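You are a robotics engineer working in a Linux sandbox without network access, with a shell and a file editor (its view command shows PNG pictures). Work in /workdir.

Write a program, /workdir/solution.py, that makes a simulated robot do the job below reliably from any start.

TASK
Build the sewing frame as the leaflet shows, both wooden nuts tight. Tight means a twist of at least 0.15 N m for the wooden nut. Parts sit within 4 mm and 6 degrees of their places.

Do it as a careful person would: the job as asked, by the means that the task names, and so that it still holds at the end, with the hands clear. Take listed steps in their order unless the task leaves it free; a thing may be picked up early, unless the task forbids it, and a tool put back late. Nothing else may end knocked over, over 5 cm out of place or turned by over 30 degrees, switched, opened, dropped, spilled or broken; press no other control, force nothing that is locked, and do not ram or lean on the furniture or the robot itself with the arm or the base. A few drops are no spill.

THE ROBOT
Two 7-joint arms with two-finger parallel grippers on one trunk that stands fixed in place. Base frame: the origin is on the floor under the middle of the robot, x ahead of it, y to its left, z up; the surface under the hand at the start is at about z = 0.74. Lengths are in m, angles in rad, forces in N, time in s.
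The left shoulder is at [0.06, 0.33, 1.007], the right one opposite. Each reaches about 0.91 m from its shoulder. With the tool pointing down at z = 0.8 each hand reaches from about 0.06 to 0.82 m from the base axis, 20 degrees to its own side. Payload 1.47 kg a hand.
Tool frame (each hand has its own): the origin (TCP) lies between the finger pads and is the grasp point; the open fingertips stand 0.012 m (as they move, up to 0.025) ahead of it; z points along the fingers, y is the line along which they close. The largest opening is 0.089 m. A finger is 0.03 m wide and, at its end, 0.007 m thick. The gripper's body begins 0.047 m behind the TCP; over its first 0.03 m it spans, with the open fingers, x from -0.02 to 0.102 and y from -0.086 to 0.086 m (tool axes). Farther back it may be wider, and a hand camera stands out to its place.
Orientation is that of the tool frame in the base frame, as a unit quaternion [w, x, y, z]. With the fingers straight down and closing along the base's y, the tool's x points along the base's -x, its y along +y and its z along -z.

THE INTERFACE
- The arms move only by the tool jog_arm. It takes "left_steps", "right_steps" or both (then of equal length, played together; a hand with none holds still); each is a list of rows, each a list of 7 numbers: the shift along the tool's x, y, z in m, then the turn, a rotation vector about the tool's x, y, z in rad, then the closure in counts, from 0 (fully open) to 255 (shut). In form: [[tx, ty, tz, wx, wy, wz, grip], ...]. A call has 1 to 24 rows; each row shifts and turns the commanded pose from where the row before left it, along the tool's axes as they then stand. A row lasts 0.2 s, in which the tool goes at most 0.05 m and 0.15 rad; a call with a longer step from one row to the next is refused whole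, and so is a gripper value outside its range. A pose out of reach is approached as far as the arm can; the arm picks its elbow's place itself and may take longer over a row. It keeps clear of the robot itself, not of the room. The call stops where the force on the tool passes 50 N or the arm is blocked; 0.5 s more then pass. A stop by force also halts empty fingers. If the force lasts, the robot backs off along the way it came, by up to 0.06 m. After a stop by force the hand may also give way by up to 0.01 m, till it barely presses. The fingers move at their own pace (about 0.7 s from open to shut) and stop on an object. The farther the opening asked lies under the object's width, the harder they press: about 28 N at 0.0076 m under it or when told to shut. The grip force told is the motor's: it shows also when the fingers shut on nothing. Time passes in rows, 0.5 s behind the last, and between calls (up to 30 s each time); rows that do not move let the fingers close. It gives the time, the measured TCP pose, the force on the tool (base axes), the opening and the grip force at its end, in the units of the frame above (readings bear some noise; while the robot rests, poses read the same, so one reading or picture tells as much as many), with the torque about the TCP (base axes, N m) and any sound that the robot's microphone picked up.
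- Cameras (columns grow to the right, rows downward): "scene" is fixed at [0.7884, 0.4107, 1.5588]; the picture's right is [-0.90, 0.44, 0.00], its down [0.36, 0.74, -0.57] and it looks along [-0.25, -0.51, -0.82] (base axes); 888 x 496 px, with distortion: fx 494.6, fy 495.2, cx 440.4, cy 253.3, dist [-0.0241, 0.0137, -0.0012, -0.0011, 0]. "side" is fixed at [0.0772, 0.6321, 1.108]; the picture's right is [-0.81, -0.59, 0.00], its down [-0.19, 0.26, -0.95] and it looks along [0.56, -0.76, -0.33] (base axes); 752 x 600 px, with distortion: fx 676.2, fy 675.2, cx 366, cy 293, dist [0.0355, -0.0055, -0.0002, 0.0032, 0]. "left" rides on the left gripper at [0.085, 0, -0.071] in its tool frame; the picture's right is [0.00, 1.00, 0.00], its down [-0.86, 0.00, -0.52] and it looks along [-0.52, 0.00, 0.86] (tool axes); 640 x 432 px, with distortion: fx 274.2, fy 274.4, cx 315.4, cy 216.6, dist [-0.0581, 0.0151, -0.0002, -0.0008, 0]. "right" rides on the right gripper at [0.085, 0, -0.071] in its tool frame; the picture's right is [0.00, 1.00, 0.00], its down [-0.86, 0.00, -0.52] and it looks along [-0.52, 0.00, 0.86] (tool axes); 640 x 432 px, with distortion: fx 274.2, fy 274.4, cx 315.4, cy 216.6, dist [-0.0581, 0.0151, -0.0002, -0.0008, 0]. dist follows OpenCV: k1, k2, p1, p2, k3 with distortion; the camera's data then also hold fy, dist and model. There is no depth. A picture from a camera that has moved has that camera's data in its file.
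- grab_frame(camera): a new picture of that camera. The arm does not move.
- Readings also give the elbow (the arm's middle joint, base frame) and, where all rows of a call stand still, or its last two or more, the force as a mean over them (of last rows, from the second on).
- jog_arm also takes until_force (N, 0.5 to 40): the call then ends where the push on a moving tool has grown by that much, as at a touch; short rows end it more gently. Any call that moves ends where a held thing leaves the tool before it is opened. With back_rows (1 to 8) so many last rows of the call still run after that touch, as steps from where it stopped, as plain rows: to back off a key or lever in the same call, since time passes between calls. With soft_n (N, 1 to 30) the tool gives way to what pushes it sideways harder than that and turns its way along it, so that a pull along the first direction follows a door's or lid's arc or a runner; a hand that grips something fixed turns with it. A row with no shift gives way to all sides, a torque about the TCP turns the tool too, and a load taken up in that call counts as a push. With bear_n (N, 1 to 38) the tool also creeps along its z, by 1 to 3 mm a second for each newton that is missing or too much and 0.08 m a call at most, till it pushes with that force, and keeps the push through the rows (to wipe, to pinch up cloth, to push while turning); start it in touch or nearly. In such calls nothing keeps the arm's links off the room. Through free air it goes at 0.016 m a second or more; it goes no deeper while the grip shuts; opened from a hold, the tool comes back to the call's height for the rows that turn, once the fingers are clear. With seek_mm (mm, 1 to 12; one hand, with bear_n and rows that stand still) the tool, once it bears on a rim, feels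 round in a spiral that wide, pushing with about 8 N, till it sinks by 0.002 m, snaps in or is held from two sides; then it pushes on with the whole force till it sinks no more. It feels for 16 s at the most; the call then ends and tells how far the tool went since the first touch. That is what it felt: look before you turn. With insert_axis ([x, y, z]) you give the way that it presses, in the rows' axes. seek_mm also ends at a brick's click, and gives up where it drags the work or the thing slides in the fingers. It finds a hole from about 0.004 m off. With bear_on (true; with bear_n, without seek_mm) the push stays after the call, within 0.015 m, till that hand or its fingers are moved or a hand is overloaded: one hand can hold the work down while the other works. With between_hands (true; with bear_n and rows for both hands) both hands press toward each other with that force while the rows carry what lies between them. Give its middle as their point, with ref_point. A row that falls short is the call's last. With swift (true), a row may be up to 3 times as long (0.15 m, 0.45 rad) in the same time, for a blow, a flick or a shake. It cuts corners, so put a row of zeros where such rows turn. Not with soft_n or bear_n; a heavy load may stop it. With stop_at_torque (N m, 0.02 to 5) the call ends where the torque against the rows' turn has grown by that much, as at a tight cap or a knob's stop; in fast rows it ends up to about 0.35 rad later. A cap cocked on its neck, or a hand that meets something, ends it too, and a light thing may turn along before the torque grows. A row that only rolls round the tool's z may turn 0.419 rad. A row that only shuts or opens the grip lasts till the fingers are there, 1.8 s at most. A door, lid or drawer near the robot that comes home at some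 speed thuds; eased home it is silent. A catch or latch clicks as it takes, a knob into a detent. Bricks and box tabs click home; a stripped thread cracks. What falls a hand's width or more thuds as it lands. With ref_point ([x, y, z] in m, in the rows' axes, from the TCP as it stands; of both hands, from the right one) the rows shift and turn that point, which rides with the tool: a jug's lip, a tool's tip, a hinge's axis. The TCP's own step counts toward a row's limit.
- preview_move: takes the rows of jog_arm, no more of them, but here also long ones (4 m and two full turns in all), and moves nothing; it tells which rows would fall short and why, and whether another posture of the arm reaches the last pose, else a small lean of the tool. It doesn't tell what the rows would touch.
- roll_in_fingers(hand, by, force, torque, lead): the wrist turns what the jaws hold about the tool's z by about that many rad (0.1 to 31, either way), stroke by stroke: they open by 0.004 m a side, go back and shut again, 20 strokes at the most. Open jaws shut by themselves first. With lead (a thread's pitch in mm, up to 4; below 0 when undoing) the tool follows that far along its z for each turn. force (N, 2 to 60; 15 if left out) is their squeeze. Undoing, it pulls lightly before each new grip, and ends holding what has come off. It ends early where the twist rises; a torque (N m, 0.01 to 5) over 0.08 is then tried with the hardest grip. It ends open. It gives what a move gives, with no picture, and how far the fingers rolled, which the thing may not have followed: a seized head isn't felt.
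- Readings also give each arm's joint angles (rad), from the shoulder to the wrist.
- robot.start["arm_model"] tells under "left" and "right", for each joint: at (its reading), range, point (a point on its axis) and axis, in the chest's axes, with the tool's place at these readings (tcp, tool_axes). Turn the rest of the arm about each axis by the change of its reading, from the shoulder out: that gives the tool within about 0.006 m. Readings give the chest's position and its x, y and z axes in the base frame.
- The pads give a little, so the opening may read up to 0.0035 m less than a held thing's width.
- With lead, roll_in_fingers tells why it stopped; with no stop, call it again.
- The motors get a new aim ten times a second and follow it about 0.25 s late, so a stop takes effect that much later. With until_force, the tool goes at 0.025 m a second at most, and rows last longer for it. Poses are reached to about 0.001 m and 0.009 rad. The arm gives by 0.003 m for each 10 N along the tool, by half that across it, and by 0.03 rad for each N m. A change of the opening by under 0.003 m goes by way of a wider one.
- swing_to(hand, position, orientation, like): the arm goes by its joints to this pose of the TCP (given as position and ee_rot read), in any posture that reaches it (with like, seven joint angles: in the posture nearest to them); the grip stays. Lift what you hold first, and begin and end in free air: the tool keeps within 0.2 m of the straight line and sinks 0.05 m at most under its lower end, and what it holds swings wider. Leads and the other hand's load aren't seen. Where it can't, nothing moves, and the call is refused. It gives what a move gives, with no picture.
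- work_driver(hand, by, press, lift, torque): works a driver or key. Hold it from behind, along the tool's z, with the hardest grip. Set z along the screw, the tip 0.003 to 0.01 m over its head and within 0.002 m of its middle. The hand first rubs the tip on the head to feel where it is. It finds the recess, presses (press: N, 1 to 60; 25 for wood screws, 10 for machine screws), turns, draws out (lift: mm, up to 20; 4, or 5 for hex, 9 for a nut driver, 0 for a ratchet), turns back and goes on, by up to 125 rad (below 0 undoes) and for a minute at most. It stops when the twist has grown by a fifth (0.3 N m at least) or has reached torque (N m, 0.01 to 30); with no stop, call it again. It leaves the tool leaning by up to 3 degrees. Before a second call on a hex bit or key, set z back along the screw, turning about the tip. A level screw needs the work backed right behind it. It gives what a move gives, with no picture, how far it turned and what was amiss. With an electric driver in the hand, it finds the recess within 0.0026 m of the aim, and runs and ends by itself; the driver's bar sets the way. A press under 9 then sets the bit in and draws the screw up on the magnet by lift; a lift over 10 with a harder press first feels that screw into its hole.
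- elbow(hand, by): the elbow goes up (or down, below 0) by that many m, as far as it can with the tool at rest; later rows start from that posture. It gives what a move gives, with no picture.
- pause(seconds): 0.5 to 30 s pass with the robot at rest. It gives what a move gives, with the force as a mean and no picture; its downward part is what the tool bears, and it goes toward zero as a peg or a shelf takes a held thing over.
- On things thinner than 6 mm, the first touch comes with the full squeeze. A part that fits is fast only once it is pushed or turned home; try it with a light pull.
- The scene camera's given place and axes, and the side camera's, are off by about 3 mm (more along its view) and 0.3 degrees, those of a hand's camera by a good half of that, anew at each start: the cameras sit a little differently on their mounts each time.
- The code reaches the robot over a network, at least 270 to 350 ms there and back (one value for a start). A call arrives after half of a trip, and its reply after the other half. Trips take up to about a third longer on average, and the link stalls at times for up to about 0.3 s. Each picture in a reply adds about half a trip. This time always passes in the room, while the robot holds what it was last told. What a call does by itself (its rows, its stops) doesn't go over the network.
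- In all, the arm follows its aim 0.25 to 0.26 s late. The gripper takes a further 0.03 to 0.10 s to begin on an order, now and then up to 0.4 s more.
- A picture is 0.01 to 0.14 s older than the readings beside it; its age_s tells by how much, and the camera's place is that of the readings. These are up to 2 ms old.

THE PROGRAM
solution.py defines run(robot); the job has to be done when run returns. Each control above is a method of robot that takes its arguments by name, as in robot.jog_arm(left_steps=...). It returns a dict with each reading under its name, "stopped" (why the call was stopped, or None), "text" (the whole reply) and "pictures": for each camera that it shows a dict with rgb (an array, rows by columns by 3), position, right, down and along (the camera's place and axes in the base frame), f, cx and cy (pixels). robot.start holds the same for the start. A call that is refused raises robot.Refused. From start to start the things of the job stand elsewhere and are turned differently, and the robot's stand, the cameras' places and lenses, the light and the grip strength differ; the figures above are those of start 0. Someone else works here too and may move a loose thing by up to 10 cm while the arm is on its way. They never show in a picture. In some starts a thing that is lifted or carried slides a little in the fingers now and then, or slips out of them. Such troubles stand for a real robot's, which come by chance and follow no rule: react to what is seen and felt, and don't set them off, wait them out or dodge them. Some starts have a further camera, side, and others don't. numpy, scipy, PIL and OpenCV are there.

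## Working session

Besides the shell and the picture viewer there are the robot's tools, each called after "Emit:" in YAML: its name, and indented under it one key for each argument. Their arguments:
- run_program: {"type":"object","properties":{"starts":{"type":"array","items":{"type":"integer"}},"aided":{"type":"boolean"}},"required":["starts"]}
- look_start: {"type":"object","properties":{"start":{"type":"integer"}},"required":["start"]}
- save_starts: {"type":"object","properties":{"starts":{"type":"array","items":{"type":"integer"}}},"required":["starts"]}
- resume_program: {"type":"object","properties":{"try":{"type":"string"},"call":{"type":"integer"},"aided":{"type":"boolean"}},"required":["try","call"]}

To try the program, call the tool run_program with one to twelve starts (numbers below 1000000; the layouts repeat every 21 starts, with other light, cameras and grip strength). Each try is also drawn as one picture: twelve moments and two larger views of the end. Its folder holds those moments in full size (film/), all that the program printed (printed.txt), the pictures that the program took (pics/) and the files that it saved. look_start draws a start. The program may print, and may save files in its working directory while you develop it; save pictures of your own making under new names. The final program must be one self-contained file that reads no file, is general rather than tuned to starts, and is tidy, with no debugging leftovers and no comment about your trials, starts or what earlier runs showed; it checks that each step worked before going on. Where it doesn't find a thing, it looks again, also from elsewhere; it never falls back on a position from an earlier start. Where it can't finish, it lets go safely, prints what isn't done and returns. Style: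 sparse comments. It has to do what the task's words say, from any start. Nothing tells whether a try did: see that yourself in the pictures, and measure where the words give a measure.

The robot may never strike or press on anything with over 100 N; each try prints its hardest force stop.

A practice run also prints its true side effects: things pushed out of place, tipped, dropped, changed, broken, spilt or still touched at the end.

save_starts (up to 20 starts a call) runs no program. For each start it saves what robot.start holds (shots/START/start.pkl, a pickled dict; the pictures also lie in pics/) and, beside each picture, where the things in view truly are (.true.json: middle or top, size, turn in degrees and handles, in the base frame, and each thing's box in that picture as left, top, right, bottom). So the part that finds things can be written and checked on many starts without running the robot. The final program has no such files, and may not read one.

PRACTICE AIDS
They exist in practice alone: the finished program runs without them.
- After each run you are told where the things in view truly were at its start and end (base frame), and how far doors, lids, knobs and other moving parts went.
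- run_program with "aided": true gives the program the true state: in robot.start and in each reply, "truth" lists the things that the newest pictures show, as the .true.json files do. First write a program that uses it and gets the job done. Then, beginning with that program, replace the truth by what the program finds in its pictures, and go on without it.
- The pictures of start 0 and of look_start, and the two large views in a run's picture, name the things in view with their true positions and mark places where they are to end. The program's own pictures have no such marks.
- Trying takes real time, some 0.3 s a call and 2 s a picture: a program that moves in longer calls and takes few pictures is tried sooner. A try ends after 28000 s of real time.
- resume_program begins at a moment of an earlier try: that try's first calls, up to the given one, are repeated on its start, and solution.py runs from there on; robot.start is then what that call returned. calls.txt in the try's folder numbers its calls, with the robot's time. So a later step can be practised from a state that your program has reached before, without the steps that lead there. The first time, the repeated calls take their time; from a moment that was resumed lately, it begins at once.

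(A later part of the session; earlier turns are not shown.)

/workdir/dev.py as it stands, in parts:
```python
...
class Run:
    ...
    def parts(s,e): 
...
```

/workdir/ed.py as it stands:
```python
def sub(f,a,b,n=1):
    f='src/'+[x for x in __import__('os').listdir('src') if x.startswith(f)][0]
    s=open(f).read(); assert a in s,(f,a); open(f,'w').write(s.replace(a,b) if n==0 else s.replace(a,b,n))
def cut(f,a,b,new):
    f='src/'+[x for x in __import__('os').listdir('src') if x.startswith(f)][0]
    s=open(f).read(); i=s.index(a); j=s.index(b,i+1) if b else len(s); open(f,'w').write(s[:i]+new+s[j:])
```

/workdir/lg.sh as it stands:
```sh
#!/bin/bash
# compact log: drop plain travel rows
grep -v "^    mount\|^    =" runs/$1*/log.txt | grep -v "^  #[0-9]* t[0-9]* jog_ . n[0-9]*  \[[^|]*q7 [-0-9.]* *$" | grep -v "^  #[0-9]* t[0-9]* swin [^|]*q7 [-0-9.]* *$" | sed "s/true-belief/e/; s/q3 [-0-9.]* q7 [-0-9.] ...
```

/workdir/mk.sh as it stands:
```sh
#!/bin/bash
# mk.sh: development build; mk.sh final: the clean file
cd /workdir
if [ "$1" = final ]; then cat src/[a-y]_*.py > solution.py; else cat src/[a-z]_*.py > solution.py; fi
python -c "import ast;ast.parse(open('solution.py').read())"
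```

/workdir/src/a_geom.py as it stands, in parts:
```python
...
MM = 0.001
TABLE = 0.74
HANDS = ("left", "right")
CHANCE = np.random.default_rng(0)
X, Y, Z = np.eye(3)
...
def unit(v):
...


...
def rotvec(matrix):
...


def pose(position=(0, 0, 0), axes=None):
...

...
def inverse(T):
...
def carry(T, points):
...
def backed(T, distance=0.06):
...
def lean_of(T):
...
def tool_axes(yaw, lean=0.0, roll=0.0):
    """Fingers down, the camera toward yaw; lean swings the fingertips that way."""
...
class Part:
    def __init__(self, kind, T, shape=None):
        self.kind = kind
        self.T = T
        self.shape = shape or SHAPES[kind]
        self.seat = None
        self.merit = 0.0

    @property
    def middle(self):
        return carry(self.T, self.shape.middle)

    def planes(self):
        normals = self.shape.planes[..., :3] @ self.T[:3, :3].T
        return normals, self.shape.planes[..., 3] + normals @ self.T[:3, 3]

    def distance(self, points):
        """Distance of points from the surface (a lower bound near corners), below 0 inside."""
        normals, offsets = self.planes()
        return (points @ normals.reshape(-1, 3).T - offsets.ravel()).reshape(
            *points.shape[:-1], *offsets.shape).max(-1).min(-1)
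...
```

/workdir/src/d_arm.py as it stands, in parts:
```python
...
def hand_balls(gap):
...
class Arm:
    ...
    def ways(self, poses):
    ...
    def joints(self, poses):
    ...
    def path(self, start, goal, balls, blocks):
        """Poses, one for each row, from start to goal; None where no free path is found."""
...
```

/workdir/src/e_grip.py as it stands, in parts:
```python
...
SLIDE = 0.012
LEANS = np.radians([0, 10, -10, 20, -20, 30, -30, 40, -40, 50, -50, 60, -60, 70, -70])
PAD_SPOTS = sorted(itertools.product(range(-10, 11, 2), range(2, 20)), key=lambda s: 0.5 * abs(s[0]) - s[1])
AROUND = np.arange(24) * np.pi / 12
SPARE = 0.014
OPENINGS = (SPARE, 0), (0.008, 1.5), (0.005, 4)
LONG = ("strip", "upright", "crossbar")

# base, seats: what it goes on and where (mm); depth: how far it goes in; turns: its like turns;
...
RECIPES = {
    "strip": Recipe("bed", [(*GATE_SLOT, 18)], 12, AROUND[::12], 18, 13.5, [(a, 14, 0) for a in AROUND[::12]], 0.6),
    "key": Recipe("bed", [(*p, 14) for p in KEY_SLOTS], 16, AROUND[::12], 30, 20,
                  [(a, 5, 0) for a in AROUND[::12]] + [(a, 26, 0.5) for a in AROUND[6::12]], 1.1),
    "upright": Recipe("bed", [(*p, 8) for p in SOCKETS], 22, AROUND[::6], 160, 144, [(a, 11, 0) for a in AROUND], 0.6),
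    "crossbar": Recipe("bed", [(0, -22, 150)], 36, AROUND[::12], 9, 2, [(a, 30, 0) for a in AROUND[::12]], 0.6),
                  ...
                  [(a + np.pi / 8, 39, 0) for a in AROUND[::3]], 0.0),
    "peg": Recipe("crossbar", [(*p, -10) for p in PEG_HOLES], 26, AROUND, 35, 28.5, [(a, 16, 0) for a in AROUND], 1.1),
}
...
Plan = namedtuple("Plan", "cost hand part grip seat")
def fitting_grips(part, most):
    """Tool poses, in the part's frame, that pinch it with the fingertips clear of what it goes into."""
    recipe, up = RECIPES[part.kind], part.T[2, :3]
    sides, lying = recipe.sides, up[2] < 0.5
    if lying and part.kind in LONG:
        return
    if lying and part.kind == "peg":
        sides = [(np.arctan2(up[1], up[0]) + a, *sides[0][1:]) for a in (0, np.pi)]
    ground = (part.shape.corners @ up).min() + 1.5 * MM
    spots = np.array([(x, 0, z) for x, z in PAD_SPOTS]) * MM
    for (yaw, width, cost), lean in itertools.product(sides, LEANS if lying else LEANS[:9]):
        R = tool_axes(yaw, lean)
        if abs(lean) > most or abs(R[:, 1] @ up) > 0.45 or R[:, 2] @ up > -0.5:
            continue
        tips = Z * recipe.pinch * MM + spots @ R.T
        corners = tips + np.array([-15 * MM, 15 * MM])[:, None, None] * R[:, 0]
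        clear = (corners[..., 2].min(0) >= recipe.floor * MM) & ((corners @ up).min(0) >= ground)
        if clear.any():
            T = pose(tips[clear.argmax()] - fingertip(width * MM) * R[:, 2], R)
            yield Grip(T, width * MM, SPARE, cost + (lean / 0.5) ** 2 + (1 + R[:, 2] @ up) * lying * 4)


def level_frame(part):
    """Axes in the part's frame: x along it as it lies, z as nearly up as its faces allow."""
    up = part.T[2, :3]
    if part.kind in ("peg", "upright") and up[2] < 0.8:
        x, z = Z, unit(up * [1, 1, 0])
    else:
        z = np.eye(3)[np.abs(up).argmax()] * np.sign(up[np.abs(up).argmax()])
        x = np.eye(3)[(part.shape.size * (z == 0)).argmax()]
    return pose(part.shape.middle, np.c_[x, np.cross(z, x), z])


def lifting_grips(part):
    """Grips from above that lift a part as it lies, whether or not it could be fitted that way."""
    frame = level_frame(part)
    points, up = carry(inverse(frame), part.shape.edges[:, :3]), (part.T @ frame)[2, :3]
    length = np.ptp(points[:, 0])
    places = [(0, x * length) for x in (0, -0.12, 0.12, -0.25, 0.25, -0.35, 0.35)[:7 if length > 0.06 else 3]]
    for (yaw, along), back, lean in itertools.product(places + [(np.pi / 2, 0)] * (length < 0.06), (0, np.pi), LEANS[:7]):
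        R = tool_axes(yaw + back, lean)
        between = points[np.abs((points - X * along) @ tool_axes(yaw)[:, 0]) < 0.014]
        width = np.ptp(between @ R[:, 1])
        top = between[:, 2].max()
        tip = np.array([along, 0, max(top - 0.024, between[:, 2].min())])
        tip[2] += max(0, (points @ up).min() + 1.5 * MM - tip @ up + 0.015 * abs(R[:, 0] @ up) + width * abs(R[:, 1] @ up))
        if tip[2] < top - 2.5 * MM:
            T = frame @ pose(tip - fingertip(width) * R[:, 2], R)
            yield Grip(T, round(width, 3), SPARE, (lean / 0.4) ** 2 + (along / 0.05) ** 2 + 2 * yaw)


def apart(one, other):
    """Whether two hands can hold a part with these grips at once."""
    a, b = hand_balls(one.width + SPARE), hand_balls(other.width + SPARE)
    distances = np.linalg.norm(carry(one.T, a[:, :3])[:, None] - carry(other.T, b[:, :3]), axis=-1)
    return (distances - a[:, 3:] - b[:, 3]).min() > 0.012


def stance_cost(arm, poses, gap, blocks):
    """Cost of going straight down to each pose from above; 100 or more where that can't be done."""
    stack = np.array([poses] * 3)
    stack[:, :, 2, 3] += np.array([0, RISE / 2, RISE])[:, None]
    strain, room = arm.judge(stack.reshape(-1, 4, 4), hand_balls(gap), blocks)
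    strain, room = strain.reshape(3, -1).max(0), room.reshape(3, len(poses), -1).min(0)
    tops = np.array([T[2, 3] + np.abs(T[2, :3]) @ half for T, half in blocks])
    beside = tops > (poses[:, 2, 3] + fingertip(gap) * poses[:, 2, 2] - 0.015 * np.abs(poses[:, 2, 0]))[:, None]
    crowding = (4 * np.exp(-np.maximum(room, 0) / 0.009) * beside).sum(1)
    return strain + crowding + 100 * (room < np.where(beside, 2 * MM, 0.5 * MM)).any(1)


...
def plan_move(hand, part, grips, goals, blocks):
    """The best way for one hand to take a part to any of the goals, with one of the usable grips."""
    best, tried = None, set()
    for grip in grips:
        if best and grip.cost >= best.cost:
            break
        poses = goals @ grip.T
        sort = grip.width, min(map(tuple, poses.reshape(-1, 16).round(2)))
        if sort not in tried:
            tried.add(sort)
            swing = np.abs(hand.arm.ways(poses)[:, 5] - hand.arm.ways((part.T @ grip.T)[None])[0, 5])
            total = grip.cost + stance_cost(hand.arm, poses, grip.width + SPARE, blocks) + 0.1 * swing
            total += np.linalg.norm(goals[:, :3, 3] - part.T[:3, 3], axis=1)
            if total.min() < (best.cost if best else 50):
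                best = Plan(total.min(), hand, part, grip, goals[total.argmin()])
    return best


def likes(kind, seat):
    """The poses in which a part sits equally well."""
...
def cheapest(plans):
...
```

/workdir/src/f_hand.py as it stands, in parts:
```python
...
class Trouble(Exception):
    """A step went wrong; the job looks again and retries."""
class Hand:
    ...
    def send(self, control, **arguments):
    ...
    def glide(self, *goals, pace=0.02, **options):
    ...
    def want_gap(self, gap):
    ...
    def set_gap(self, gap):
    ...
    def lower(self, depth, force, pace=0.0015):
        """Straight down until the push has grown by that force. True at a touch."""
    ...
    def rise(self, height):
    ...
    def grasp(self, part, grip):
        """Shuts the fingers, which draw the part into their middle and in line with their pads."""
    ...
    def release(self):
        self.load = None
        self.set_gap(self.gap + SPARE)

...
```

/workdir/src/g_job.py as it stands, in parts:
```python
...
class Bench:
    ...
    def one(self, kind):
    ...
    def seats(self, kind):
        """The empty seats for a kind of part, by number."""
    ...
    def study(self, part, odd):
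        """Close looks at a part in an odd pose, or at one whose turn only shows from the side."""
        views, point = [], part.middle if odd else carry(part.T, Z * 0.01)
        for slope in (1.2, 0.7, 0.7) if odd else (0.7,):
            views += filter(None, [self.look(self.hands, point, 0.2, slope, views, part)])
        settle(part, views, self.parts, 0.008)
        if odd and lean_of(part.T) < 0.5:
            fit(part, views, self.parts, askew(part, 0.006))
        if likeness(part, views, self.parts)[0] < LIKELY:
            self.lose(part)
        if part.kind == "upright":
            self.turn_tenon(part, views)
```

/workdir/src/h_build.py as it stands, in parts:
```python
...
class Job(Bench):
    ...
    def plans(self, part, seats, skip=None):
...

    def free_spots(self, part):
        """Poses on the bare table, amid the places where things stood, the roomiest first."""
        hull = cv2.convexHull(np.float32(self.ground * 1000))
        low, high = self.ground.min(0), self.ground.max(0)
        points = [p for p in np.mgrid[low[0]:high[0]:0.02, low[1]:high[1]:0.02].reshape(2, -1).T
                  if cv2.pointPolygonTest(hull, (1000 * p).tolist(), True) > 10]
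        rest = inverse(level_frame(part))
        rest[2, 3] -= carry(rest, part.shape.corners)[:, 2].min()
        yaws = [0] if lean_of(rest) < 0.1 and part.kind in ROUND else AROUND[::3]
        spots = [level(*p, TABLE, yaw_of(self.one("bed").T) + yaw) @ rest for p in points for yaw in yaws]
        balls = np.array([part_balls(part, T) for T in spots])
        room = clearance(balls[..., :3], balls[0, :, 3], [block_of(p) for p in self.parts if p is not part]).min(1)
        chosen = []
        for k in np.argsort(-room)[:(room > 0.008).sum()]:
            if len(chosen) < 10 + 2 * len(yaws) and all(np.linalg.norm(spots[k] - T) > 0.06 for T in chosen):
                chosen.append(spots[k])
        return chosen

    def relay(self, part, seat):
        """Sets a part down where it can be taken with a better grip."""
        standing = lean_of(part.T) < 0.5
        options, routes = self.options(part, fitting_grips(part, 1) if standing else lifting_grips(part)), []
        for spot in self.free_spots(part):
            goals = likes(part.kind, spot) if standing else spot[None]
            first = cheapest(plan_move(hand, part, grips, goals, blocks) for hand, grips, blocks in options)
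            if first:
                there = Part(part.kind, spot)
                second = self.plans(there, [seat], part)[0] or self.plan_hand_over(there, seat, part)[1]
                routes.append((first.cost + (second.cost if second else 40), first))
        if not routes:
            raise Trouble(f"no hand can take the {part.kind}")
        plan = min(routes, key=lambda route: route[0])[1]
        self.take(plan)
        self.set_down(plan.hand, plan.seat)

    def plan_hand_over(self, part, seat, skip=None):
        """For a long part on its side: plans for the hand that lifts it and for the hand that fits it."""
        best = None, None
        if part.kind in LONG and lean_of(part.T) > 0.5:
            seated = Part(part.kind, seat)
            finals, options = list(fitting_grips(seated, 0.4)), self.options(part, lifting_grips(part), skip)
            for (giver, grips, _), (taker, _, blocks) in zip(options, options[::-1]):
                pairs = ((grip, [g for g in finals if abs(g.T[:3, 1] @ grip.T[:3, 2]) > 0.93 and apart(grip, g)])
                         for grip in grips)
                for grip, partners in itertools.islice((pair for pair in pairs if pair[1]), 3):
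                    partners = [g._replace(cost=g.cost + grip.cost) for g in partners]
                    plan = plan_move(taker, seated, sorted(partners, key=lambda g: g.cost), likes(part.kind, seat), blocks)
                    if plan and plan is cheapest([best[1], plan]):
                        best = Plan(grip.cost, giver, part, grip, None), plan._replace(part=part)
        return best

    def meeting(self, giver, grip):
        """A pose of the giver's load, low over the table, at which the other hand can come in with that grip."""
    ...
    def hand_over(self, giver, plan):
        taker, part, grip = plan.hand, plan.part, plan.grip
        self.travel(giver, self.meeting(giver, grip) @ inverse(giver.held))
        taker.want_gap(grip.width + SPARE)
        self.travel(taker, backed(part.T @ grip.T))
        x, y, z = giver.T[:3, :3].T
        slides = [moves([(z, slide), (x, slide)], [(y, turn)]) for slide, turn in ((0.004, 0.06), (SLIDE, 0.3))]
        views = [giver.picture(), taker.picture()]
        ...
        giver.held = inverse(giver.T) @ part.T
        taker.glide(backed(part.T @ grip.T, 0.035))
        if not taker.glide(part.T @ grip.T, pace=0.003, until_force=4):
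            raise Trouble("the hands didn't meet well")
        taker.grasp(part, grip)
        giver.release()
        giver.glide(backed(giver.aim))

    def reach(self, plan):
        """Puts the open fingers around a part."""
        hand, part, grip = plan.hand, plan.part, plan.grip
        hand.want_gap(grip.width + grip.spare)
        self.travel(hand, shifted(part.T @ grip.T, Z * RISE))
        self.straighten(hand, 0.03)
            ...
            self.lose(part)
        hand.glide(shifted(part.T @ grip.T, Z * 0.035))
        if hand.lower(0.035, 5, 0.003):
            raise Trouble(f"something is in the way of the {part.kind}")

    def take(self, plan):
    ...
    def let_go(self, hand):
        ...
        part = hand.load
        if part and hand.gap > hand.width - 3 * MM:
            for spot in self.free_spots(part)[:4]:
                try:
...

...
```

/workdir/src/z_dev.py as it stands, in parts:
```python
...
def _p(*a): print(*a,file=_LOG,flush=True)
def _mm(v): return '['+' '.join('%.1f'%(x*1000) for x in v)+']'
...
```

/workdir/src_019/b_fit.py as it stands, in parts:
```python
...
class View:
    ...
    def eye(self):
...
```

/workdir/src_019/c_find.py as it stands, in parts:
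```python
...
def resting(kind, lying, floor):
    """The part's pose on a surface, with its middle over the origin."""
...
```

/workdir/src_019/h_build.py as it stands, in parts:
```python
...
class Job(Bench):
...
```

```bash
cd /workdir && python - <<'E'
from ed import *
cut('e','def level_frame','def lifting_grips','''def level_frame(part, up):
    """Axes in the part's frame: x along it as it lies, z as nearly up as its faces allow."""
    if part.kind in ("peg", "upright") and up[2] < 0.7:
        x, z = Z, unit(up * [1, 1, 0])
    else:
        k = np.abs(up).argmax()
        z = np.eye(3)[k] * np.sign(up[k])
        x = np.eye(3)[(part.shape.size * (z == 0)).argmax()]
    return pose(part.shape.middle, np.c_[x, np.cross(z, x), z])


''')
sub('e','frame = level_frame(part)','frame = level_frame(part, part.T[2, :3])')
sub('h','def free_spots(self, part):','def free_spots(self, part, up):')
sub('h','inverse(level_frame(part))','inverse(level_frame(part, up))')
sub('h','for spot in self.free_spots(part):','for spot in self.free_spots(part, part.T[2, :3]):')
sub('h','self.free_spots(part)[:4]','self.free_spots(part, -hand.held[2, :3])[:6]')
cut('h','        taker.glide(backed(part.T @ grip.T, 0.035))','    def reach','''        taker.glide(backed(part.T @ grip.T, 0.035))
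        try:
            if not taker.glide(part.T @ grip.T, pace=0.003, until_force=4):
                raise Trouble("the hands didn't meet well")
            taker.grasp(part, grip)
        finally:
            empty = giver if taker.load else taker
            empty.release()
            empty.glide(backed(empty.aim))

''')
sub('f','''        self.load = None
        self.set_gap(self.gap + SPARE)''','''        self.load = None
        self.set_gap(self.gap + SPARE)''')
E
cat > x_drop.py <<'E'

# forced drops
_D={'takes':0,'plan':None,'arm':False,'rng':None}
_take=Job.take
def _take2(self,plan):
    if _D['rng'] is None:
        _D['rng']=np.random.default_rng(int(1e5*np.abs(self.hands[0].first_view.given).sum()))
        _D['plan']=set(_D['rng'].choice(12,DROP_COUNT,replace=False).tolist()) if DROP_AT is None else set(DROP_AT)
    _take(self,plan)
    n=sum(1 for p in self.parts if p.seat)
    if n in _D['plan']: _D['plan'].remove(n); _D['arm']=True
Job.take=_take2
_follow=Hand.follow
def _follow2(self,poses,**o):
    if _D['arm'] and self.load:
        _D['arm']=False; part=self.load; k=int(_D['rng'].uniform(0,0.9)**1.5*len(poses)); self.load=None
        self.want_gap(self.gap+0.012); wide=self.closure; self.closure=255
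        if k>20: _follow(self,poses[:k-20]); poses=poses[k-20:]; k=20
        rows=[]
        for i,T in enumerate(poses[:k+2]):
            step,self.aim=inverse(self.aim)@T,T
            rows.append([*step[:3,3].tolist(),*rotvec(step[:3,:3]).tolist(),255 if i<k else wide])
        self.send('jog_arm',**{self.name+'_steps':rows}); self.closure=255; _follow(self,[self.aim]); self.load=part
        _p('DROP',part.kind,_mm((self.T@self.held)[:3,3]))
        raise Trouble(f'the {part.kind} was dropped on purpose')
    return _follow(self,poses,**o)
Hand.follow=_follow2
E
cat > t16.py <<'E'
from dev import *
import time
class R_: pass
def job_from(run,e):
    r=Run(run); rb=R_(); rb.start=pickle.load(open(r.d+'/start.pkl','rb')); rb.start['pictures']={}
    for h in HANDS:
        j=json.load(open(f'{r.d}/pics/000_{h}.json')) if os.path.exists(f'{r.d}/pics/000_{h}.json') else json.load(open(f'start0/pics/000_{h}.json'))
        j['rgb']=np.zeros((432,640,3)); rb.start['pictures'][h]=j
    J=Job(rb); e=e(r); J.parts=r.parts(e); J.surveyed=True; J.keep_above=TABLE; J.side_wall=e['side_wall']
    s=[x for x in r.ev if x['tag']=='survey'][0]; J.ground=np.array([p.middle[:2] for p in r.parts(s) if p.kind!='leaflet'])
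    for p in J.parts: p.merit=1
    for h in J.hands:
        H=e['hands'][h.name]; h.camera=H['camera']; h.T=h.aim=h.home; h.joints=h.arm.joints(h.home[None])[0][0]
    return J,r
def show(p): return None if p is None else '%s c%.1f w%.0f+%.0f'%(p.hand.name,p.cost,p.grip.width*1e3,p.grip.spare*1e3)
if __name__=='__main__':
    J,r=job_from('019_start3',lambda r:[e for e in r.ev if e['tag']=='take!'][0])
    t=time.time(); print(show(J.plans(J.one('crossbar'),J.seats('crossbar').values())[0]),time.time()-t)
    for run in('019_start3','019_start4','019_start8'):
      for kind in('strip','upright','key','peg'):
        J,r=job_from(run,lambda r:[e for e in r.ev if e['tag']=='survey'][0])
        if kind=='peg': c=J.one('crossbar'); c.T=J.seats('crossbar')[1]; c.seat=1
        part=J.one(kind); part.T=resting(kind,True,TABLE); spots=J.free_spots(part,part.T[2,:3]); seat=J.seats(kind)[1]; out=[]; t=time.time()
        for T in spots[::5]:
            part.T=T; lift,plan=J.plan_hand_over(part,seat)
            if lift:
                g=lift.hand; g.gap=lift.grip.width; g.held=inverse(lift.grip.T); g.load=part; g.T=part.T@lift.grip.T
                try: M=J.meeting(g,plan.grip); out.append(show(plan)+' M%.2f'%M[2,3])
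                except Trouble as e: out.append(str(e))
                g.load=None; g.T=g.home
            else: out.append(show(J.plans(part,[seat])[0]))
        print(run,kind,len(spots),out,'%.1fs'%(time.time()-t))
E
export OMP_NUM_THREADS=1 OPENBLAS_NUM_THREADS=1; python t16.py
```

```text
right c9.2 w30+5 0.12089991569519043Traceback (most recent call last):
  File "/workdir/t16.py", line 25, in <module>
    part.T=T; lift,plan=J.plan_hand_over(part,seat)
                        ~~~~~~~~~~~~~~~~^^^^^^^^^^^
  File "/workdir/src/h_build.py", line 73, in plan_hand_over
    finals, options = list(fitting_grips(seated, 0.4)), self.options(part, lifting_grips(part), skip)
                                                        ~~~~~~~~~~~~^^^^^^^^^^^^^^^^^^^^^^^^^^^^^^^^^
  File "/workdir/src/h_build.py", line 15, in options
    grips, rooms = list(grips), [self.blocks(hand, skip or part, True) for hand in self.hands]
                   ~~~~^^^^^^^
  File "/workdir/src/e_grip.py", line 70, in lifting_grips
    for (yaw, along), back, lean in itertools.product(places + [(np.pi / 2, 0)] * (length < 0.06), (0, np.pi), LEANS[:7]):
                                                               ~~~~~~~~~~~~~~~~~^~~~~~~~~~~~~~~~~
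TypeError: can't multiply sequence by non-int of type 'numpy.bool'
```

```bash
cd /workdir && python - <<'E'
from ed import *
cut('e','    places = [(0, x * length)','        R = tool_axes(yaw + back','''    places = [(0, x * length) for x in (0, -0.12, 0.12, -0.25, 0.25, -0.35, 0.35)]
    if part.kind not in LONG:
        places[3:] = [(np.pi / 2, 0)]
    for (yaw, along), back, lean in itertools.product(places, (0, np.pi), LEANS[:7]):
''')
E
export OMP_NUM_THREADS=1 OPENBLAS_NUM_THREADS=1; python t16.py
```

```text
right c9.2 w30+5 0.07439303398132324
019_start3 strip 6 ['right c1.7 w14+14 M0.85', 'right c4.1 w14+14 M0.84'] 0.6s
019_start3 upright 2 [None] 0.3s
019_start3 key 26 [None, None, None, None, None, None] 0.0s
019_start3 peg 26 [None, None, None, None, None, None] 0.0s
019_start4 strip 26 ['left c1.2 w14+14 M0.84', 'left c2.0 w14+14 M0.84', 'right c4.4 w14+14 M0.90', 'left c1.0 w14+14 M0.85', 'left c4.6 w14+14 M0.85', 'left c1.3 w14+14 M0.84'] 1.5s
019_start4 upright 12 ['left c1.1 w11+14 M0.86', 'left c0.9 w11+14 M0.86', 'left c1.3 w11+14 M0.86'] 1.1s
019_start4 key 26 [None, None, None, None, None, None] 0.0s
019_start4 peg 26 [None, None, None, None, None, None] 0.0s
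019_start8 strip 15 ['left c1.7 w14+14 M0.83', 'left c3.1 w14+14 M0.83', 'left c1.8 w14+14 M0.83'] 0.9s
019_start8 upright 11 ['left c0.8 w11+14 M0.86', 'left c2.5 w11+14 M0.85', 'left c7.4 w11+14 M0.87'] 1.0s
019_start8 key 26 [None, None, None, None, None, None] 0.0s
019_start8 peg 26 [None, None, None, None, None, None] 0.0s
```

```bash
cd /workdir && python - <<'E'
from ed import *
sub('e','LEANS = np.radians([0, 10, -10, 20, -20, 30, -30, 40, -40, 50, -50, 60, -60, 70, -70])','LEANS = np.radians([0, 10, -10, 20, -20, 30, -30, 40, -40])')
sub('e','AROUND[6::12]], 1.1),','AROUND[6::12]], 0.8),')
sub('e','for a in AROUND], 1.1),','for a in AROUND], 0.8),')
sub('e','LONG = ("strip", "upright", "crossbar")\n','')
cut('e','    sides, lying = recipe.sides','        tips = Z * recipe.pinch','''    ground = (part.shape.corners @ up).min() + 1.5 * MM
    spots = np.array([(x, 0, z) for x, z in PAD_SPOTS]) * MM
    for (yaw, width, cost), lean in itertools.product(recipe.sides, LEANS):
        R = tool_axes(yaw, lean)
        if part.lying or abs(lean) > most or abs(R[:, 1] @ up) > 0.45 or R[:, 2] @ up > -0.5:
            continue
''')
sub('e','cost + (lean / 0.5) ** 2 + (1 + R[:, 2] @ up) * lying * 4)','cost + (lean / 0.5) ** 2)')
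cut('e','    length = np.ptp(points','    for (yaw, along), back','''    span = min(np.ptp(points[:, 0]), 0.14)
    places = [(0, x * span) for x in (0, -0.15, 0.15, -0.3, 0.3, -0.38, 0.38, -0.47, 0.47)] + [(np.pi / 2, 0)]
''')
sub('e','if tip[2] < top - 2.5 * MM:','if tip[2] < top - 2.5 * MM and width < 0.05:')
sub('e','.min() > 0.012','.min() > 4 * MM')
sub('e','''    if part.kind in ("peg", "upright") and up[2] < 0.7:''','''    if part.kind in ("peg", "upright") and up[2] < STANDING:''')
sub('a','    def planes(self):','''    @property
    def lying(self):
        return self.T[2, 2] < STANDING

    def planes(self):''')
sub('a','TABLE = 0.74\n','TABLE = 0.74\nSTANDING = 0.7\n')
sub('c','standing = lean_of(part.T) < 0.5','standing = not part.lying')
sub('g','if odd and lean_of(part.T) < 0.5:','if odd and not part.lying:')
sub('g','''        if part.kind == "upright":
            self.turn_tenon''','''        if part.kind == "upright" and not part.lying:
            self.turn_tenon''')
sub('h','standing = lean_of(part.T) < 0.5','standing = not part.lying')
sub('h','if part.kind in LONG and lean_of(part.T) > 0.5:','if part.lying:')
sub('h','For a long part on its side','For a part on its side')
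sub('h','and lean_of(part.T) < 0.5\n','and not part.lying\n')
sub('h','''        if hand.lower(0.035, 5, 0.003):
            raise Trouble(f"something is in the way of the {part.kind}")
''','''        if hand.lower(0.035 + MM * part.lying, 5, 0.003):
            if hand.T[2, 3] > (part.T @ grip.T)[2, 3] + 2.5 * MM:
                raise Trouble(f"something is in the way of the {part.kind}")
            hand.rise(MM)
''')
E
export OMP_NUM_THREADS=1 OPENBLAS_NUM_THREADS=1; python t16.py
```

```text
right c9.2 w30+5 0.06806397438049316
019_start3 strip 6 ['right c1.6 w14+14 M0.85', 'right c4.0 w14+14 M0.85'] 0.7s
019_start3 upright 2 [None] 0.3s
019_start3 key 26 [None, None, None, None, None, None] 0.4s
019_start3 peg 26 ['right c0.9 w16+14 M0.90', 'left c1.5 w16+14 M0.91', 'right c1.3 w16+14 M0.90', 'right c1.6 w16+14 M0.90', 'right c2.9 w16+14 M0.90', 'right c1.2 w16+14 M0.90'] 3.2s
019_start4 strip 26 ['left c0.9 w14+14 M0.84', 'left c1.9 w14+14 M0.84', 'right c3.8 w14+14 M0.90', 'left c0.9 w14+14 M0.91', 'left c4.5 w14+14 M0.85', 'left c1.1 w14+14 M0.84'] 1.7s
019_start4 upright 12 ['left c1.1 w11+14 M0.86', 'left c0.9 w11+14 M0.86', 'left c1.2 w11+14 M0.86'] 1.2s
019_start4 key 26 ['left c0.8 w5+14 M0.90', 'left c0.4 w5+14 M0.90', None, 'left c0.8 w5+14 M0.90', 'left c1.5 w5+14 M0.90', None] 0.8s
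019_start4 peg 26 ['right c0.5 w16+14 M0.90', 'left c0.5 w16+14 M0.84', 'left c0.7 w16+14 M0.84', 'left c0.3 w16+14 M0.84', 'left c0.7 w16+14 M0.84', 'left c1.3 w16+14 M0.84'] 2.0s
019_start8 strip 15 ['left c1.7 w14+14 M0.83', 'left c3.1 w14+14 M0.83', 'left c1.7 w14+14 M0.83'] 0.9s
019_start8 upright 11 ['left c0.8 w11+14 M0.86', 'left c2.4 w11+14 M0.85', 'left c7.4 w11+14 M0.87'] 1.1s
019_start8 key 26 ['left c1.0 w5+14 M0.85', 'left c1.4 w5+14 M0.85', 'left c1.0 w5+14 M0.83', 'left c0.8 w5+14 M0.85', 'left c0.8 w5+14 M0.85', None] 1.1s
019_start8 peg 26 ['left c0.9 w16+14 M0.84', 'left c0.5 w16+14 M0.84', 'left c0.7 w16+14 M0.84', 'right c0.4 w16+14 M0.90', 'left c2.9 w16+14 M0.84', 'left c0.6 w16+14 M0.84'] 2.5s
```

```bash
cd /workdir && python - <<'E'
from ed import *
cut('h','            finals, options = list','        return best\n','''            finals = list(fitting_grips(seated, RECIPES[part.kind].lean))
            options = self.options(part, lifting_grips(part), skip)
            for (giver, grips, _), (taker, _, blocks) in zip(options, options[::-1]):
                pairs = ((grip, partners(grip, finals)) for grip in grips)
                for grip, second in itertools.islice((pair for pair in pairs if pair[1]), 4):
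                    plan = plan_move(taker, seated, second, likes(part.kind, seat), blocks)
                    if plan and plan is cheapest([best[1], plan]):
                        best = Plan(grip.cost, giver, part, grip, None), plan._replace(part=part)
''')
cut('e','def apart','def stance_cost','''def partners(first, grips):
    """The grips with which a second hand can take a part over. Crosswise pads set it straight both ways."""
    found, a = [], hand_balls(first.width + SPARE)
    for grip in grips:
        b = hand_balls(grip.width + SPARE)
        distances = np.linalg.norm(carry(first.T, a[:, :3])[:, None] - carry(grip.T, b[:, :3]), axis=-1)
        if (distances - a[:, 3:] - b[:, 3]).min() > 4 * MM and abs(first.T[:3, 2] @ grip.T[:3, 2]) < 0.55:
            found.append(grip._replace(cost=grip.cost + first.cost + 3 * abs(first.T[:3, 1] @ grip.T[:3, 1])))
    return sorted(found, key=lambda grip: grip.cost)


''')
E
export OMP_NUM_THREADS=1 OPENBLAS_NUM_THREADS=1; python t16.py | cut -c1-150 | grep "start3\|key"
```

```text
019_start3 strip 6 ['right c1.6 w14+14 M0.85', 'right c4.0 w14+14 M0.85'] 1.0s
019_start3 upright 2 [None] 0.5s
019_start3 key 26 [None, None, 'left c12.2 w26+14 M0.83', None, None, None] 0.6s
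019_start3 peg 26 ['right c0.9 w16+14 M0.90', 'left c1.6 w16+14 M0.96', 'right c1.2 w16+14 M0.90', 'right c1.6 w16+14 M0.90', 'right c2.9 w16+14 M0.90
019_start4 key 26 ['left c0.8 w5+14 M0.90', 'left c0.4 w5+14 M0.90', None, 'left c0.8 w5+14 M0.90', 'left c1.5 w5+14 M0.90', None] 1.0s
019_start8 key 26 ['left c1.0 w5+14 M0.85', 'left c1.4 w5+14 M0.85', 'left c1.0 w5+14 M0.83', 'left c0.8 w5+14 M0.85', 'left c0.8 w5+14 M0.85', None] 
```

```bash
cd /workdir && ./mk.sh
```

```text
(no output)
```

Emit:
run_program:
  starts: [3,20,10,12]
  aided: true

```text
start 3: the program ran to its end; ended at 2827 s after 1246 calls; force stops 0; side effects: none; picture: runs/020_start3/film.png
truly, at the start (base frame, m): frame bed middle [0.715, -0.13, 0.755], turned -90.0 degrees; upright middle [0.829, -0.077, 0.828], turned 46.0 degrees; upright middle [0.588, 0.101, 0.828], turned 162.0 degrees; crossbar middle [0.614, -0.11, 0.748], turned -92.0 degrees; gate strip middle [0.53, -0.136, 0.751], turned -90.0 degrees; sewing key middle [0.575, -0.34, 0.777], turned -90.0 degrees; cord peg middle [0.554, -0.255, 0.763], turned -72.0 degrees; sewing key middle [0.619, -0.34, 0.777], turned -90.0 degrees; cord peg middle [0.544, -0.419, 0.763], turned -2.0 degrees; sewing key middle [0.663, -0.34, 0.777], turned -90.0 degrees; cord peg middle [0.582, -0.395, 0.763], turned -179.0 degrees; wooden nut middle [0.552, 0.031, 0.747], turned 124.0 degrees; wooden nut middle [0.559, 0.199, 0.747], turned 125.0 degrees; peg block middle [0.685, -0.34, 0.757], turned -90.0 degrees; cover of the sketches book middle [0.408, -0.715, 0.771], turned to -0.0 degrees (shut 0.0, open 178.0); notebook middle [0.406, -0.715, 0.764], turned 0.0 degrees
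truly, at the end (base frame, m): frame bed middle [0.715, -0.13, 0.755], turned -90.0 degrees; upright middle [0.693, -0.015, 0.836], turned 90.0 degrees; upright middle [0.693, -0.245, 0.836], turned 178.0 degrees; crossbar middle [0.693, -0.13, 0.898], turned -90.0 degrees; gate strip middle [0.669, -0.129, 0.769], turned -90.0 degrees; sewing key middle [0.704, -0.076, 0.783], turned -124.0 degrees; cord peg middle [0.554, -0.255, 0.763], turned -72.0 degrees; sewing key middle [0.705, -0.185, 0.773], turned -90.0 degrees; cord peg middle [0.544, -0.419, 0.763], turned -2.0 degrees; sewing key middle [0.704, -0.13, 0.773], turned -90.0 degrees; cord peg middle [0.582, -0.395, 0.763], turned -179.0 degrees; wooden nut middle [0.693, -0.245, 0.913], turned 99.0 degrees; wooden nut middle [0.573, 0.182, 0.747], turned 180.0 degrees; brown mailer right front ear middle [0.556, 0.393, 0.741], turned to -0.0 degrees (shut 90.0, open 0.0)
truly, parts that move: cover of the sketches book turns from 0 (shut) to 178 (open) degrees: -0 at the start, -0 to -0 on the way, -0 at the end; brown mailer right inner wall turns from 90 (shut) to 0 (open) degrees: -0 at the start, -0 to -0 on the way, -0 at the end; brown mailer right front ear turns from 90 (shut) to 0 (open) degrees: -0 at the start, -0 to -0 on the way, -0 at the end; cover of the day book book turns from 0 (shut) to 178 (open) degrees: -0 at the start, -0 to -0 on the way, -0 at the end; brown mailer right wall top turns from 90 (shut) to 0 (open) degrees: -0 at the start, -0 to -0 on the way, -0 at the end
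Trouble: the strip slipped out.
Trouble: the key slipped out.
Trouble: the nut slipped out.
Not fitted: 1 x nut, 3 x peg
VERDICT BAD worst 266.9 [('key', 10, 90), ('nut', 230, 0), ('peg', 267, 0), ('peg', 234, 0), ('peg', 209, 0)]

start 20: the program ran to its end; ended at 1040 s after 338 calls; force stops 0; side effects: none; picture: runs/020_start20/film.png
truly, at the start (base frame, m): frame bed middle [0.522, -0.059, 0.755], turned -90.0 degrees; upright middle [0.581, 0.105, 0.768], turned -124.0 degrees; upright middle [0.423, 0.199, 0.828], turned -86.0 degrees; crossbar middle [0.394, -0.015, 0.748], turned -92.0 degrees; gate strip middle [0.32, -0.035, 0.751], turned -92.0 degrees; sewing key middle [0.332, -0.246, 0.777], turned -90.0 degrees; cord peg middle [0.635, -0.117, 0.763], turned -46.0 degrees; sewing key middle [0.376, -0.245, 0.777], turned -90.0 degrees; cord peg middle [0.316, -0.169, 0.763], turned -100.0 degrees; sewing key middle [0.42, -0.245, 0.777], turned -90.0 degrees; cord peg middle [0.38, -0.323, 0.763], turned -81.0 degrees; wooden nut middle [0.375, 0.269, 0.747], turned 67.0 degrees; wooden nut middle [0.653, 0.146, 0.747], turned -10.0 degrees; peg block middle [0.442, -0.245, 0.757], turned -90.0 degrees; upright block middle [0.543, 0.172, 0.755], turned -89.0 degrees; miniature book middle [0.485, 0.315, 0.749], turned -87.0 degrees
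truly, at the end (base frame, m): frame bed middle [0.522, -0.059, 0.755], turned -90.0 degrees; upright middle [0.501, -0.174, 0.836], turned 178.0 degrees; upright middle [0.5, 0.056, 0.836], turned -92.0 degrees; crossbar middle [0.501, -0.059, 0.898], turned -90.0 degrees; gate strip middle [0.477, -0.059, 0.769], turned -90.0 degrees; sewing key middle [0.512, -0.059, 0.773], turned -90.0 degrees; cord peg middle [0.501, -0.058, 0.903], turned -45.0 degrees; sewing key middle [0.512, -0.004, 0.773], turned -89.0 degrees; cord peg middle [0.501, -0.004, 0.903], turned -100.0 degrees; sewing key middle [0.512, -0.114, 0.773], turned -90.0 degrees; cord peg middle [0.501, -0.113, 0.903], turned -80.0 degrees; wooden nut middle [0.5, 0.056, 0.913], turned 15.0 degrees; wooden nut middle [0.501, -0.174, 0.913], turned -1.0 degrees; peg block middle [0.442, -0.245, 0.757], turned -90.0 degrees; miniature book middle [0.485, 0.315, 0.749], turned -87.0 degrees; brown mailer right inner wall middle [0.435, 0.419, 0.741], turned to -0.0 degrees (shut 90.0, open 0.0)
truly, parts that move: brown mailer right inner wall turns from 90 (shut) to 0 (open) degrees: -0 at the start, -0 to -0 on the way, -0 at the end; cover of the sketches book turns from 0 (shut) to 178 (open) degrees: -0 at the start, -0 to -0 on the way, -0 at the end; cover of the day book book turns from 0 (shut) to 178 (open) degrees: -0 at the start, -0 to -0 on the way, -0 at the end
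Trouble: the crossbar slipped out.
The sewing frame is built.
VERDICT ok worst 1.4 []

start 10: the program ran to its end; ended at 1093 s after 338 calls; force stops 0; side effects: none; picture: runs/020_start10/film.png
truly, at the start (base frame, m): frame bed middle [0.705, -0.022, 0.755], turned -88.0 degrees; upright middle [0.81, 0.119, 0.828], turned 8.0 degrees; upright middle [0.839, 0.209, 0.828], turned 57.0 degrees; crossbar middle [0.596, -0.037, 0.748], turned -92.0 degrees; gate strip middle [0.548, -0.028, 0.751], turned -88.0 degrees; sewing key middle [0.617, -0.23, 0.777], turned -91.0 degrees; cord peg middle [0.564, -0.227, 0.763], turned -131.0 degrees; sewing key middle [0.661, -0.231, 0.777], turned -91.0 degrees; cord peg middle [0.839, 0.077, 0.763], turned -94.0 degrees; sewing key middle [0.705, -0.232, 0.777], turned -91.0 degrees; cord peg middle [0.519, -0.279, 0.763], turned -33.0 degrees; wooden nut middle [0.542, 0.256, 0.747], turned -10.0 degrees; wooden nut middle [0.627, 0.235, 0.747], turned 23.0 degrees; endpaper sheet middle [0.11, -0.615, 1.06]; cover of the sketches book middle [0.408, -0.615, 0.771], turned to -0.0 degrees (shut 0.0, open 178.0); notebook middle [0.406, -0.615, 0.764], turned 0.0 degrees
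truly, at the end (base frame, m): frame bed middle [0.705, -0.022, 0.755], turned -88.0 degrees; upright middle [0.679, 0.093, 0.836], turned -1.0 degrees; upright middle [0.687, -0.137, 0.836], turned -1.0 degrees; crossbar middle [0.684, -0.022, 0.898], turned -88.0 degrees; gate strip middle [0.66, -0.023, 0.769], turned -88.0 degrees; sewing key middle [0.694, 0.033, 0.773], turned -88.0 degrees; cord peg middle [0.684, -0.022, 0.903], turned -84.0 degrees; sewing key middle [0.695, -0.022, 0.773], turned -88.0 degrees; cord peg middle [0.682, 0.033, 0.903], turned -122.0 degrees; sewing key middle [0.696, -0.076, 0.773], turned -88.0 degrees; cord peg middle [0.685, -0.077, 0.903], turned -32.0 degrees; wooden nut middle [0.679, 0.093, 0.913], turned -32.0 degrees; wooden nut middle [0.687, -0.137, 0.913], turned -7.0 degrees; endpaper sheet middle [0.11, -0.615, 1.06]
truly, parts that move: cover of the sketches book turns from 0 (shut) to 178 (open) degrees: -0 at the start, -0 to -0 on the way, -0 at the end; brown mailer right inner wall turns from 90 (shut) to 0 (open) degrees: -0 at the start, -0 to -0 on the way, -0 at the end; brown mailer right wall top turns from 90 (shut) to 0 (open) degrees: -0 at the start, -0 to -0 on the way, -0 at the end; cover of the day book book turns from 0 (shut) to 178 (open) degrees: -0 at the start, -0 to -0 on the way, -0 at the end
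The sewing frame is built.
VERDICT ok worst 1.5 []

start 12: the program ran to its end; ended at 890 s after 329 calls; force stops 0; side effects: none; picture: runs/020_start12/film.png
truly, at the start (base frame, m): frame bed middle [0.711, -0.096, 0.755], turned -89.0 degrees; upright middle [0.574, 0.231, 0.828], turned 9.0 degrees; upright middle [0.613, 0.176, 0.828], turned 44.0 degrees; crossbar middle [0.606, -0.035, 0.748], turned -93.0 degrees; gate strip middle [0.544, -0.15, 0.751], turned -97.0 degrees; sewing key middle [0.534, -0.304, 0.777], turned -96.0 degrees; cord peg middle [0.606, -0.245, 0.763], turned 44.0 degrees; sewing key middle [0.577, -0.309, 0.777], turned -96.0 degrees; cord peg middle [0.82, -0.11, 0.763], turned -91.0 degrees; sewing key middle [0.621, -0.313, 0.777], turned -96.0 degrees; cord peg middle [0.503, -0.131, 0.763], turned 20.0 degrees; wooden nut middle [0.835, -0.046, 0.747], turned 86.0 degrees; wooden nut middle [0.532, -0.005, 0.747], turned 143.0 degrees; peg block middle [0.643, -0.316, 0.757], turned -96.0 degrees
truly, at the end (base frame, m): frame bed middle [0.711, -0.096, 0.755], turned -89.0 degrees; upright middle [0.687, 0.019, 0.836], turned 1.0 degrees; upright middle [0.692, -0.211, 0.836], turned -1.0 degrees; crossbar middle [0.689, -0.097, 0.898], turned -89.0 degrees; gate strip middle [0.666, -0.096, 0.769], turned -89.0 degrees; sewing key middle [0.702, -0.095, 0.773], turned -89.0 degrees; cord peg middle [0.606, -0.245, 0.763], turned 44.0 degrees; sewing key middle [0.7, -0.04, 0.773], turned -89.0 degrees; cord peg middle [0.82, -0.11, 0.763], turned -91.0 degrees; sewing key middle [0.702, -0.151, 0.773], turned -89.0 degrees; cord peg middle [0.503, -0.131, 0.763], turned 20.0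 degrees; wooden nut middle [0.835, -0.046, 0.747], turned 86.0 degrees; wooden nut middle [0.692, -0.211, 0.913], turned 103.0 degrees; endpaper sheet middle [0.11, -0.665, 1.06]; brown mailer right front ear middle [0.556, 0.442, 0.741], turned to -0.0 degrees (shut 90.0, open 0.0)
truly, parts that move: brown mailer right front ear turns from 90 (shut) to 0 (open) degrees: -0 at the start, -0 to -0 on the way, -0 at the end; brown mailer right inner wall turns from 90 (shut) to 0 (open) degrees: -0 at the start, -0 to -0 on the way, -0 at the end; cover of the sketches book turns from 0 (shut) to 178 (open) degrees: -0 at the start, -0 to -0 on the way, -0 at the end; cover of the day book book turns from 0 (shut) to 178 (open) degrees: -0 at the start, -0 to -0 on the way, -0 at the end; brown mailer right wall top turns from 90 (shut) to 0 (open) degrees: -0 at the start, -0 to -0 on the way, -0 at the end
Trouble: no hand can take the nut.
Trouble: no hand can take the nut.
Trouble: no hand can take the nut.
Trouble: no hand can take the nut.
Trouble: no hand can take the nut.
Trouble: no hand can take the nut.
Trouble: no hand can take the nut.
Trouble: no hand can take the nut.
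Trouble: no hand can take the nut.
Not fitted: 1 x nut, 3 x peg
VERDICT BAD worst 229.6 [('nut', 230, 0), ('peg', 204, 0), ('peg', 192, 0), ('peg', 188, 0)]
```

```bash
cd /workdir; ./lg.sh 020_start3 165 | grep -v "pic" | awk '/key slipped/{c++} c>=1' | head -14; echo ...; ./lg.sh 020_start3 130 | grep "^[<>]" | awk '/nut slipped/{c++} c>=1' | head -16; grep "    = key" runs/020_start3/log.txt | sed -n '7,12p'
```

```text
< TROUBLE take the key slipped out key e [-2.6 -2.5 -46.3] yaw -9.9 tilt 58/0.0
> let_go key[576.6 -338.5 826.3] 
< let_go key e [-2.6 -2.5 -46.3] yaw -9.9 tilt 58/0.0 
> resurvey  
< resurvey  
> search ['key'] 
< search  
> take key[573.5 -334.7 777.0] right cost 3.1 lean -10 w 5+14
    fit 0.53 l0.47 v1 moved [-0.1 1.2 0.0] [ 0.  0. -3.] key e [0.6 -7.6 3.0] yaw -2.9 tilt 58/0.0
  #183 t468 r n12  5} [573.4 -330.3 805.0] F[-0.2, -0.7, 0.6] w18.8  
< take key e [-0.5 -6.3 2.7] yaw -1.0 tilt 57/0.1 
> put key[572.5 -333.7 826.3] right cost 3.1 lean -10 w 5+14
    held key e [-1.0 6.2 2.9] yaw -1.1 tilt 57/0.1
    fit 0.99 l0.99 v1 moved [-0.1 1.2 0.0] [0. 0. 0.] bed e [-0.3 -1.5 0.0] yaw -0.1 tilt 0/0.0
...
< TROUBLE set_down the nut slipped out nut e [20.8 56.8 -50.7] yaw 17.9 tilt 180/0.1
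< TROUBLE relay the nut slipped out nut e [20.8 56.8 -50.7] yaw 17.9 tilt 180/0.1
> let_go nut[570.2 181.2 797.7] 
< let_go nut e [20.8 56.8 -50.7] yaw 17.9 tilt 180/0.1 
> resurvey  
< inspect nut e [-0.4 -1.9 -0.1] yaw -0.1 tilt 0/0.0 False
< inspect key e [-1.5 -1.5 10.0] yaw -34.2 tilt 90/0.0 True
< resurvey  
> study nut[693.3 -244.4 913.9] 
< study nut e [-0.4 -0.6 -0.9] yaw 3.9 tilt 0/0.8 
> screw  
< screw  
< inspect nut e [-0.4 0.1 -0.3] yaw 0.1 tilt 0/0.0 True
> relay nut[591.0 238.9 747.0] 
> take nut[591.0 238.9 747.0] left cost 0.3 lean 0 w 39+14
< take nut e [-0.6 -0.1 -0.2] yaw 0.5 tilt 180/0.3 
    = key [705.4 -129.7 773.0] 0.77 done  true-belief [-1.4 -0.3 0.0] yaw -0.1 tilt 0/0.0
    = key [705.4 -184.7 773.0] 0.71 done  true-belief [-0.4 -0.3 0.0] yaw -0.1 tilt 0/0.0
    = key [577.8 -330.4 789.0] 0.40   true-belief [-3.8 -10.6 -9.0] yaw -17.5 tilt 58/0.0
    = key [705.4 -129.7 773.0] 0.77 done  true-belief [-1.4 -0.3 0.0] yaw -0.1 tilt 0/0.0
    = key [705.4 -184.7 773.0] 0.71 done  true-belief [-0.4 -0.3 0.0] yaw -0.1 tilt 0/0.0
    = key [573.5 -334.7 777.0] 0.52   true-belief [0.5 -6.3 3.0] yaw -5.9 tilt 58/0.0
```

```bash
cd /workdir && ./lg.sh 020_start20 150 | grep -v "pic" | awk '/> study upright.5/{c++} c>=1' | head -30
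```

```text
> study upright[582.4 104.4 769.1] 
< study upright e [-1.0 1.0 -0.6] yaw 10.6 tilt 105/104.8 
> take upright[582.0 104.0 768.6] left cost 2.0 lean 80 w 28+14
    fit 0.32 l0.66 v1 moved [-0.9 0.3 0.0] [-0.  0. -0.] upright e [-0.2 0.8 -0.6] yaw 10.6 tilt 105/104.8
  #119 t273 l n13  5} [544.3 140.8 795.9] F[0.6, 0.2, -0.4] w42.1  
< take upright e [-0.1 -0.3 0.3] yaw 10.8 tilt 105/104.9 
> hand_over upright[581.1 103.3 818.7] right cost 2.1 lean 0 w 11+14
    held upright e [-1.3 0.3 -0.4] yaw -13.8 tilt 68/67.4
    fit 0.45 l0.63 v2 moved [-0.7 0.2 -1.1] [ 0.3  0.8 -0. ] upright e [-0.6 0.1 0.7] yaw -13.8 tilt 68/68.2
    fit 0.33 l0.60 v2 moved [-1.2 0.4 -1.2] [ 0.1  0.2 -0. ] upright e [-0.1 -0.1 0.8] yaw -13.8 tilt 68/67.6
  #128 t294 r n12  4} [381.7 -108.9 868.6] F[0.2, 0.1, -0.2] w24.8  
< hand_over upright e [0.4 0.1 -0.4] yaw -13.8 tilt 68/68.1 
> put upright[311.6 -82.1 838.4] right cost 2.1 lean 0 w 11+14
    held upright e [-0.4 -1.2 -0.3] yaw -34.2 tilt 0/0.2
    fit 0.99 l0.99 v1 moved [-0.0 0.8 0.0] [0.  0.  0.1] bed e [-0.6 -0.6 0.0] yaw -0.1 tilt 0/0.0
    fit 0.98 l0.98 v1 moved [1.1 -0.6 0.3] [0. 0. 0.] bed e [-1.6 0.0 -0.3] yaw -0.1 tilt 0/0.0
    fit 0.36 l0.64 v2 moved [-0.8 -1.3 -0.1] [ 0.1 -0.1 -0. ] upright e [0.4 0.2 -0.2] yaw -34.2 tilt 0/0.3
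    fit 0.31 l0.64 v2 moved [-0.8 -1.4 -0.1] [ 0.1 -0.1 -0. ] upright e [0.4 0.2 -0.1] yaw -34.2 tilt 0/0.3
    fit 0.43 l0.64 v2 moved [-0.8 -1.3 -0.1] [ 0.1 -0.2 -0. ] upright e [0.4 0.2 -0.2] yaw -34.2 tilt 0/0.3
  #141 t323 r n7  5} [501.0 -171.7 942.3] F[-0.5, 0.6, 0.5] w11.8  
  #142 t328 r n23  5} [502.2 -171.7 917.1] F[0.4, -0.7, 1.1] w11.8   20 : touch
< insert upright e [-1.1 0.8 -0.2] yaw -1.1 tilt 1/0.1 True
< put upright e [-1.1 0.8 -0.2] yaw -1.1 tilt 1/0.1 
    fit 0.72 l0.74 v2 moved [0.7 -0.3 1.1] [0. 0. 0.] upright e [-0.4 -0.2 -1.1] yaw -1.1 tilt 0/0.0
    fit 0.62 l0.73 v2 moved [0.7 -0.3 -4.1] [0. 0. 0.] upright e [-0.5 -0.2 -1.9] yaw -1.1 tilt 0/0.0
< inspect upright e [0.3 -0.5 0.0] yaw -1.1 tilt 0/0.0 True
> take crossbar[394.8 -14.2 748.0] left cost 1.3 lean -10 w 30+14
    fit 0.99 l0.99 v1 moved [-0.7 -0.8 0.0] [ 0.   0.  -0.1] crossbar e [-0.1 -0.1 0.0] yaw 0.6 tilt 0/0.0
  #153 t350 l n12  5} [394.5 -18.5 769.2] F[0.2, 0.5, 0.8] w43.6  
< take crossbar e [-0.3 0.4 0.5] yaw 0.5 tilt 0/0.1 
```

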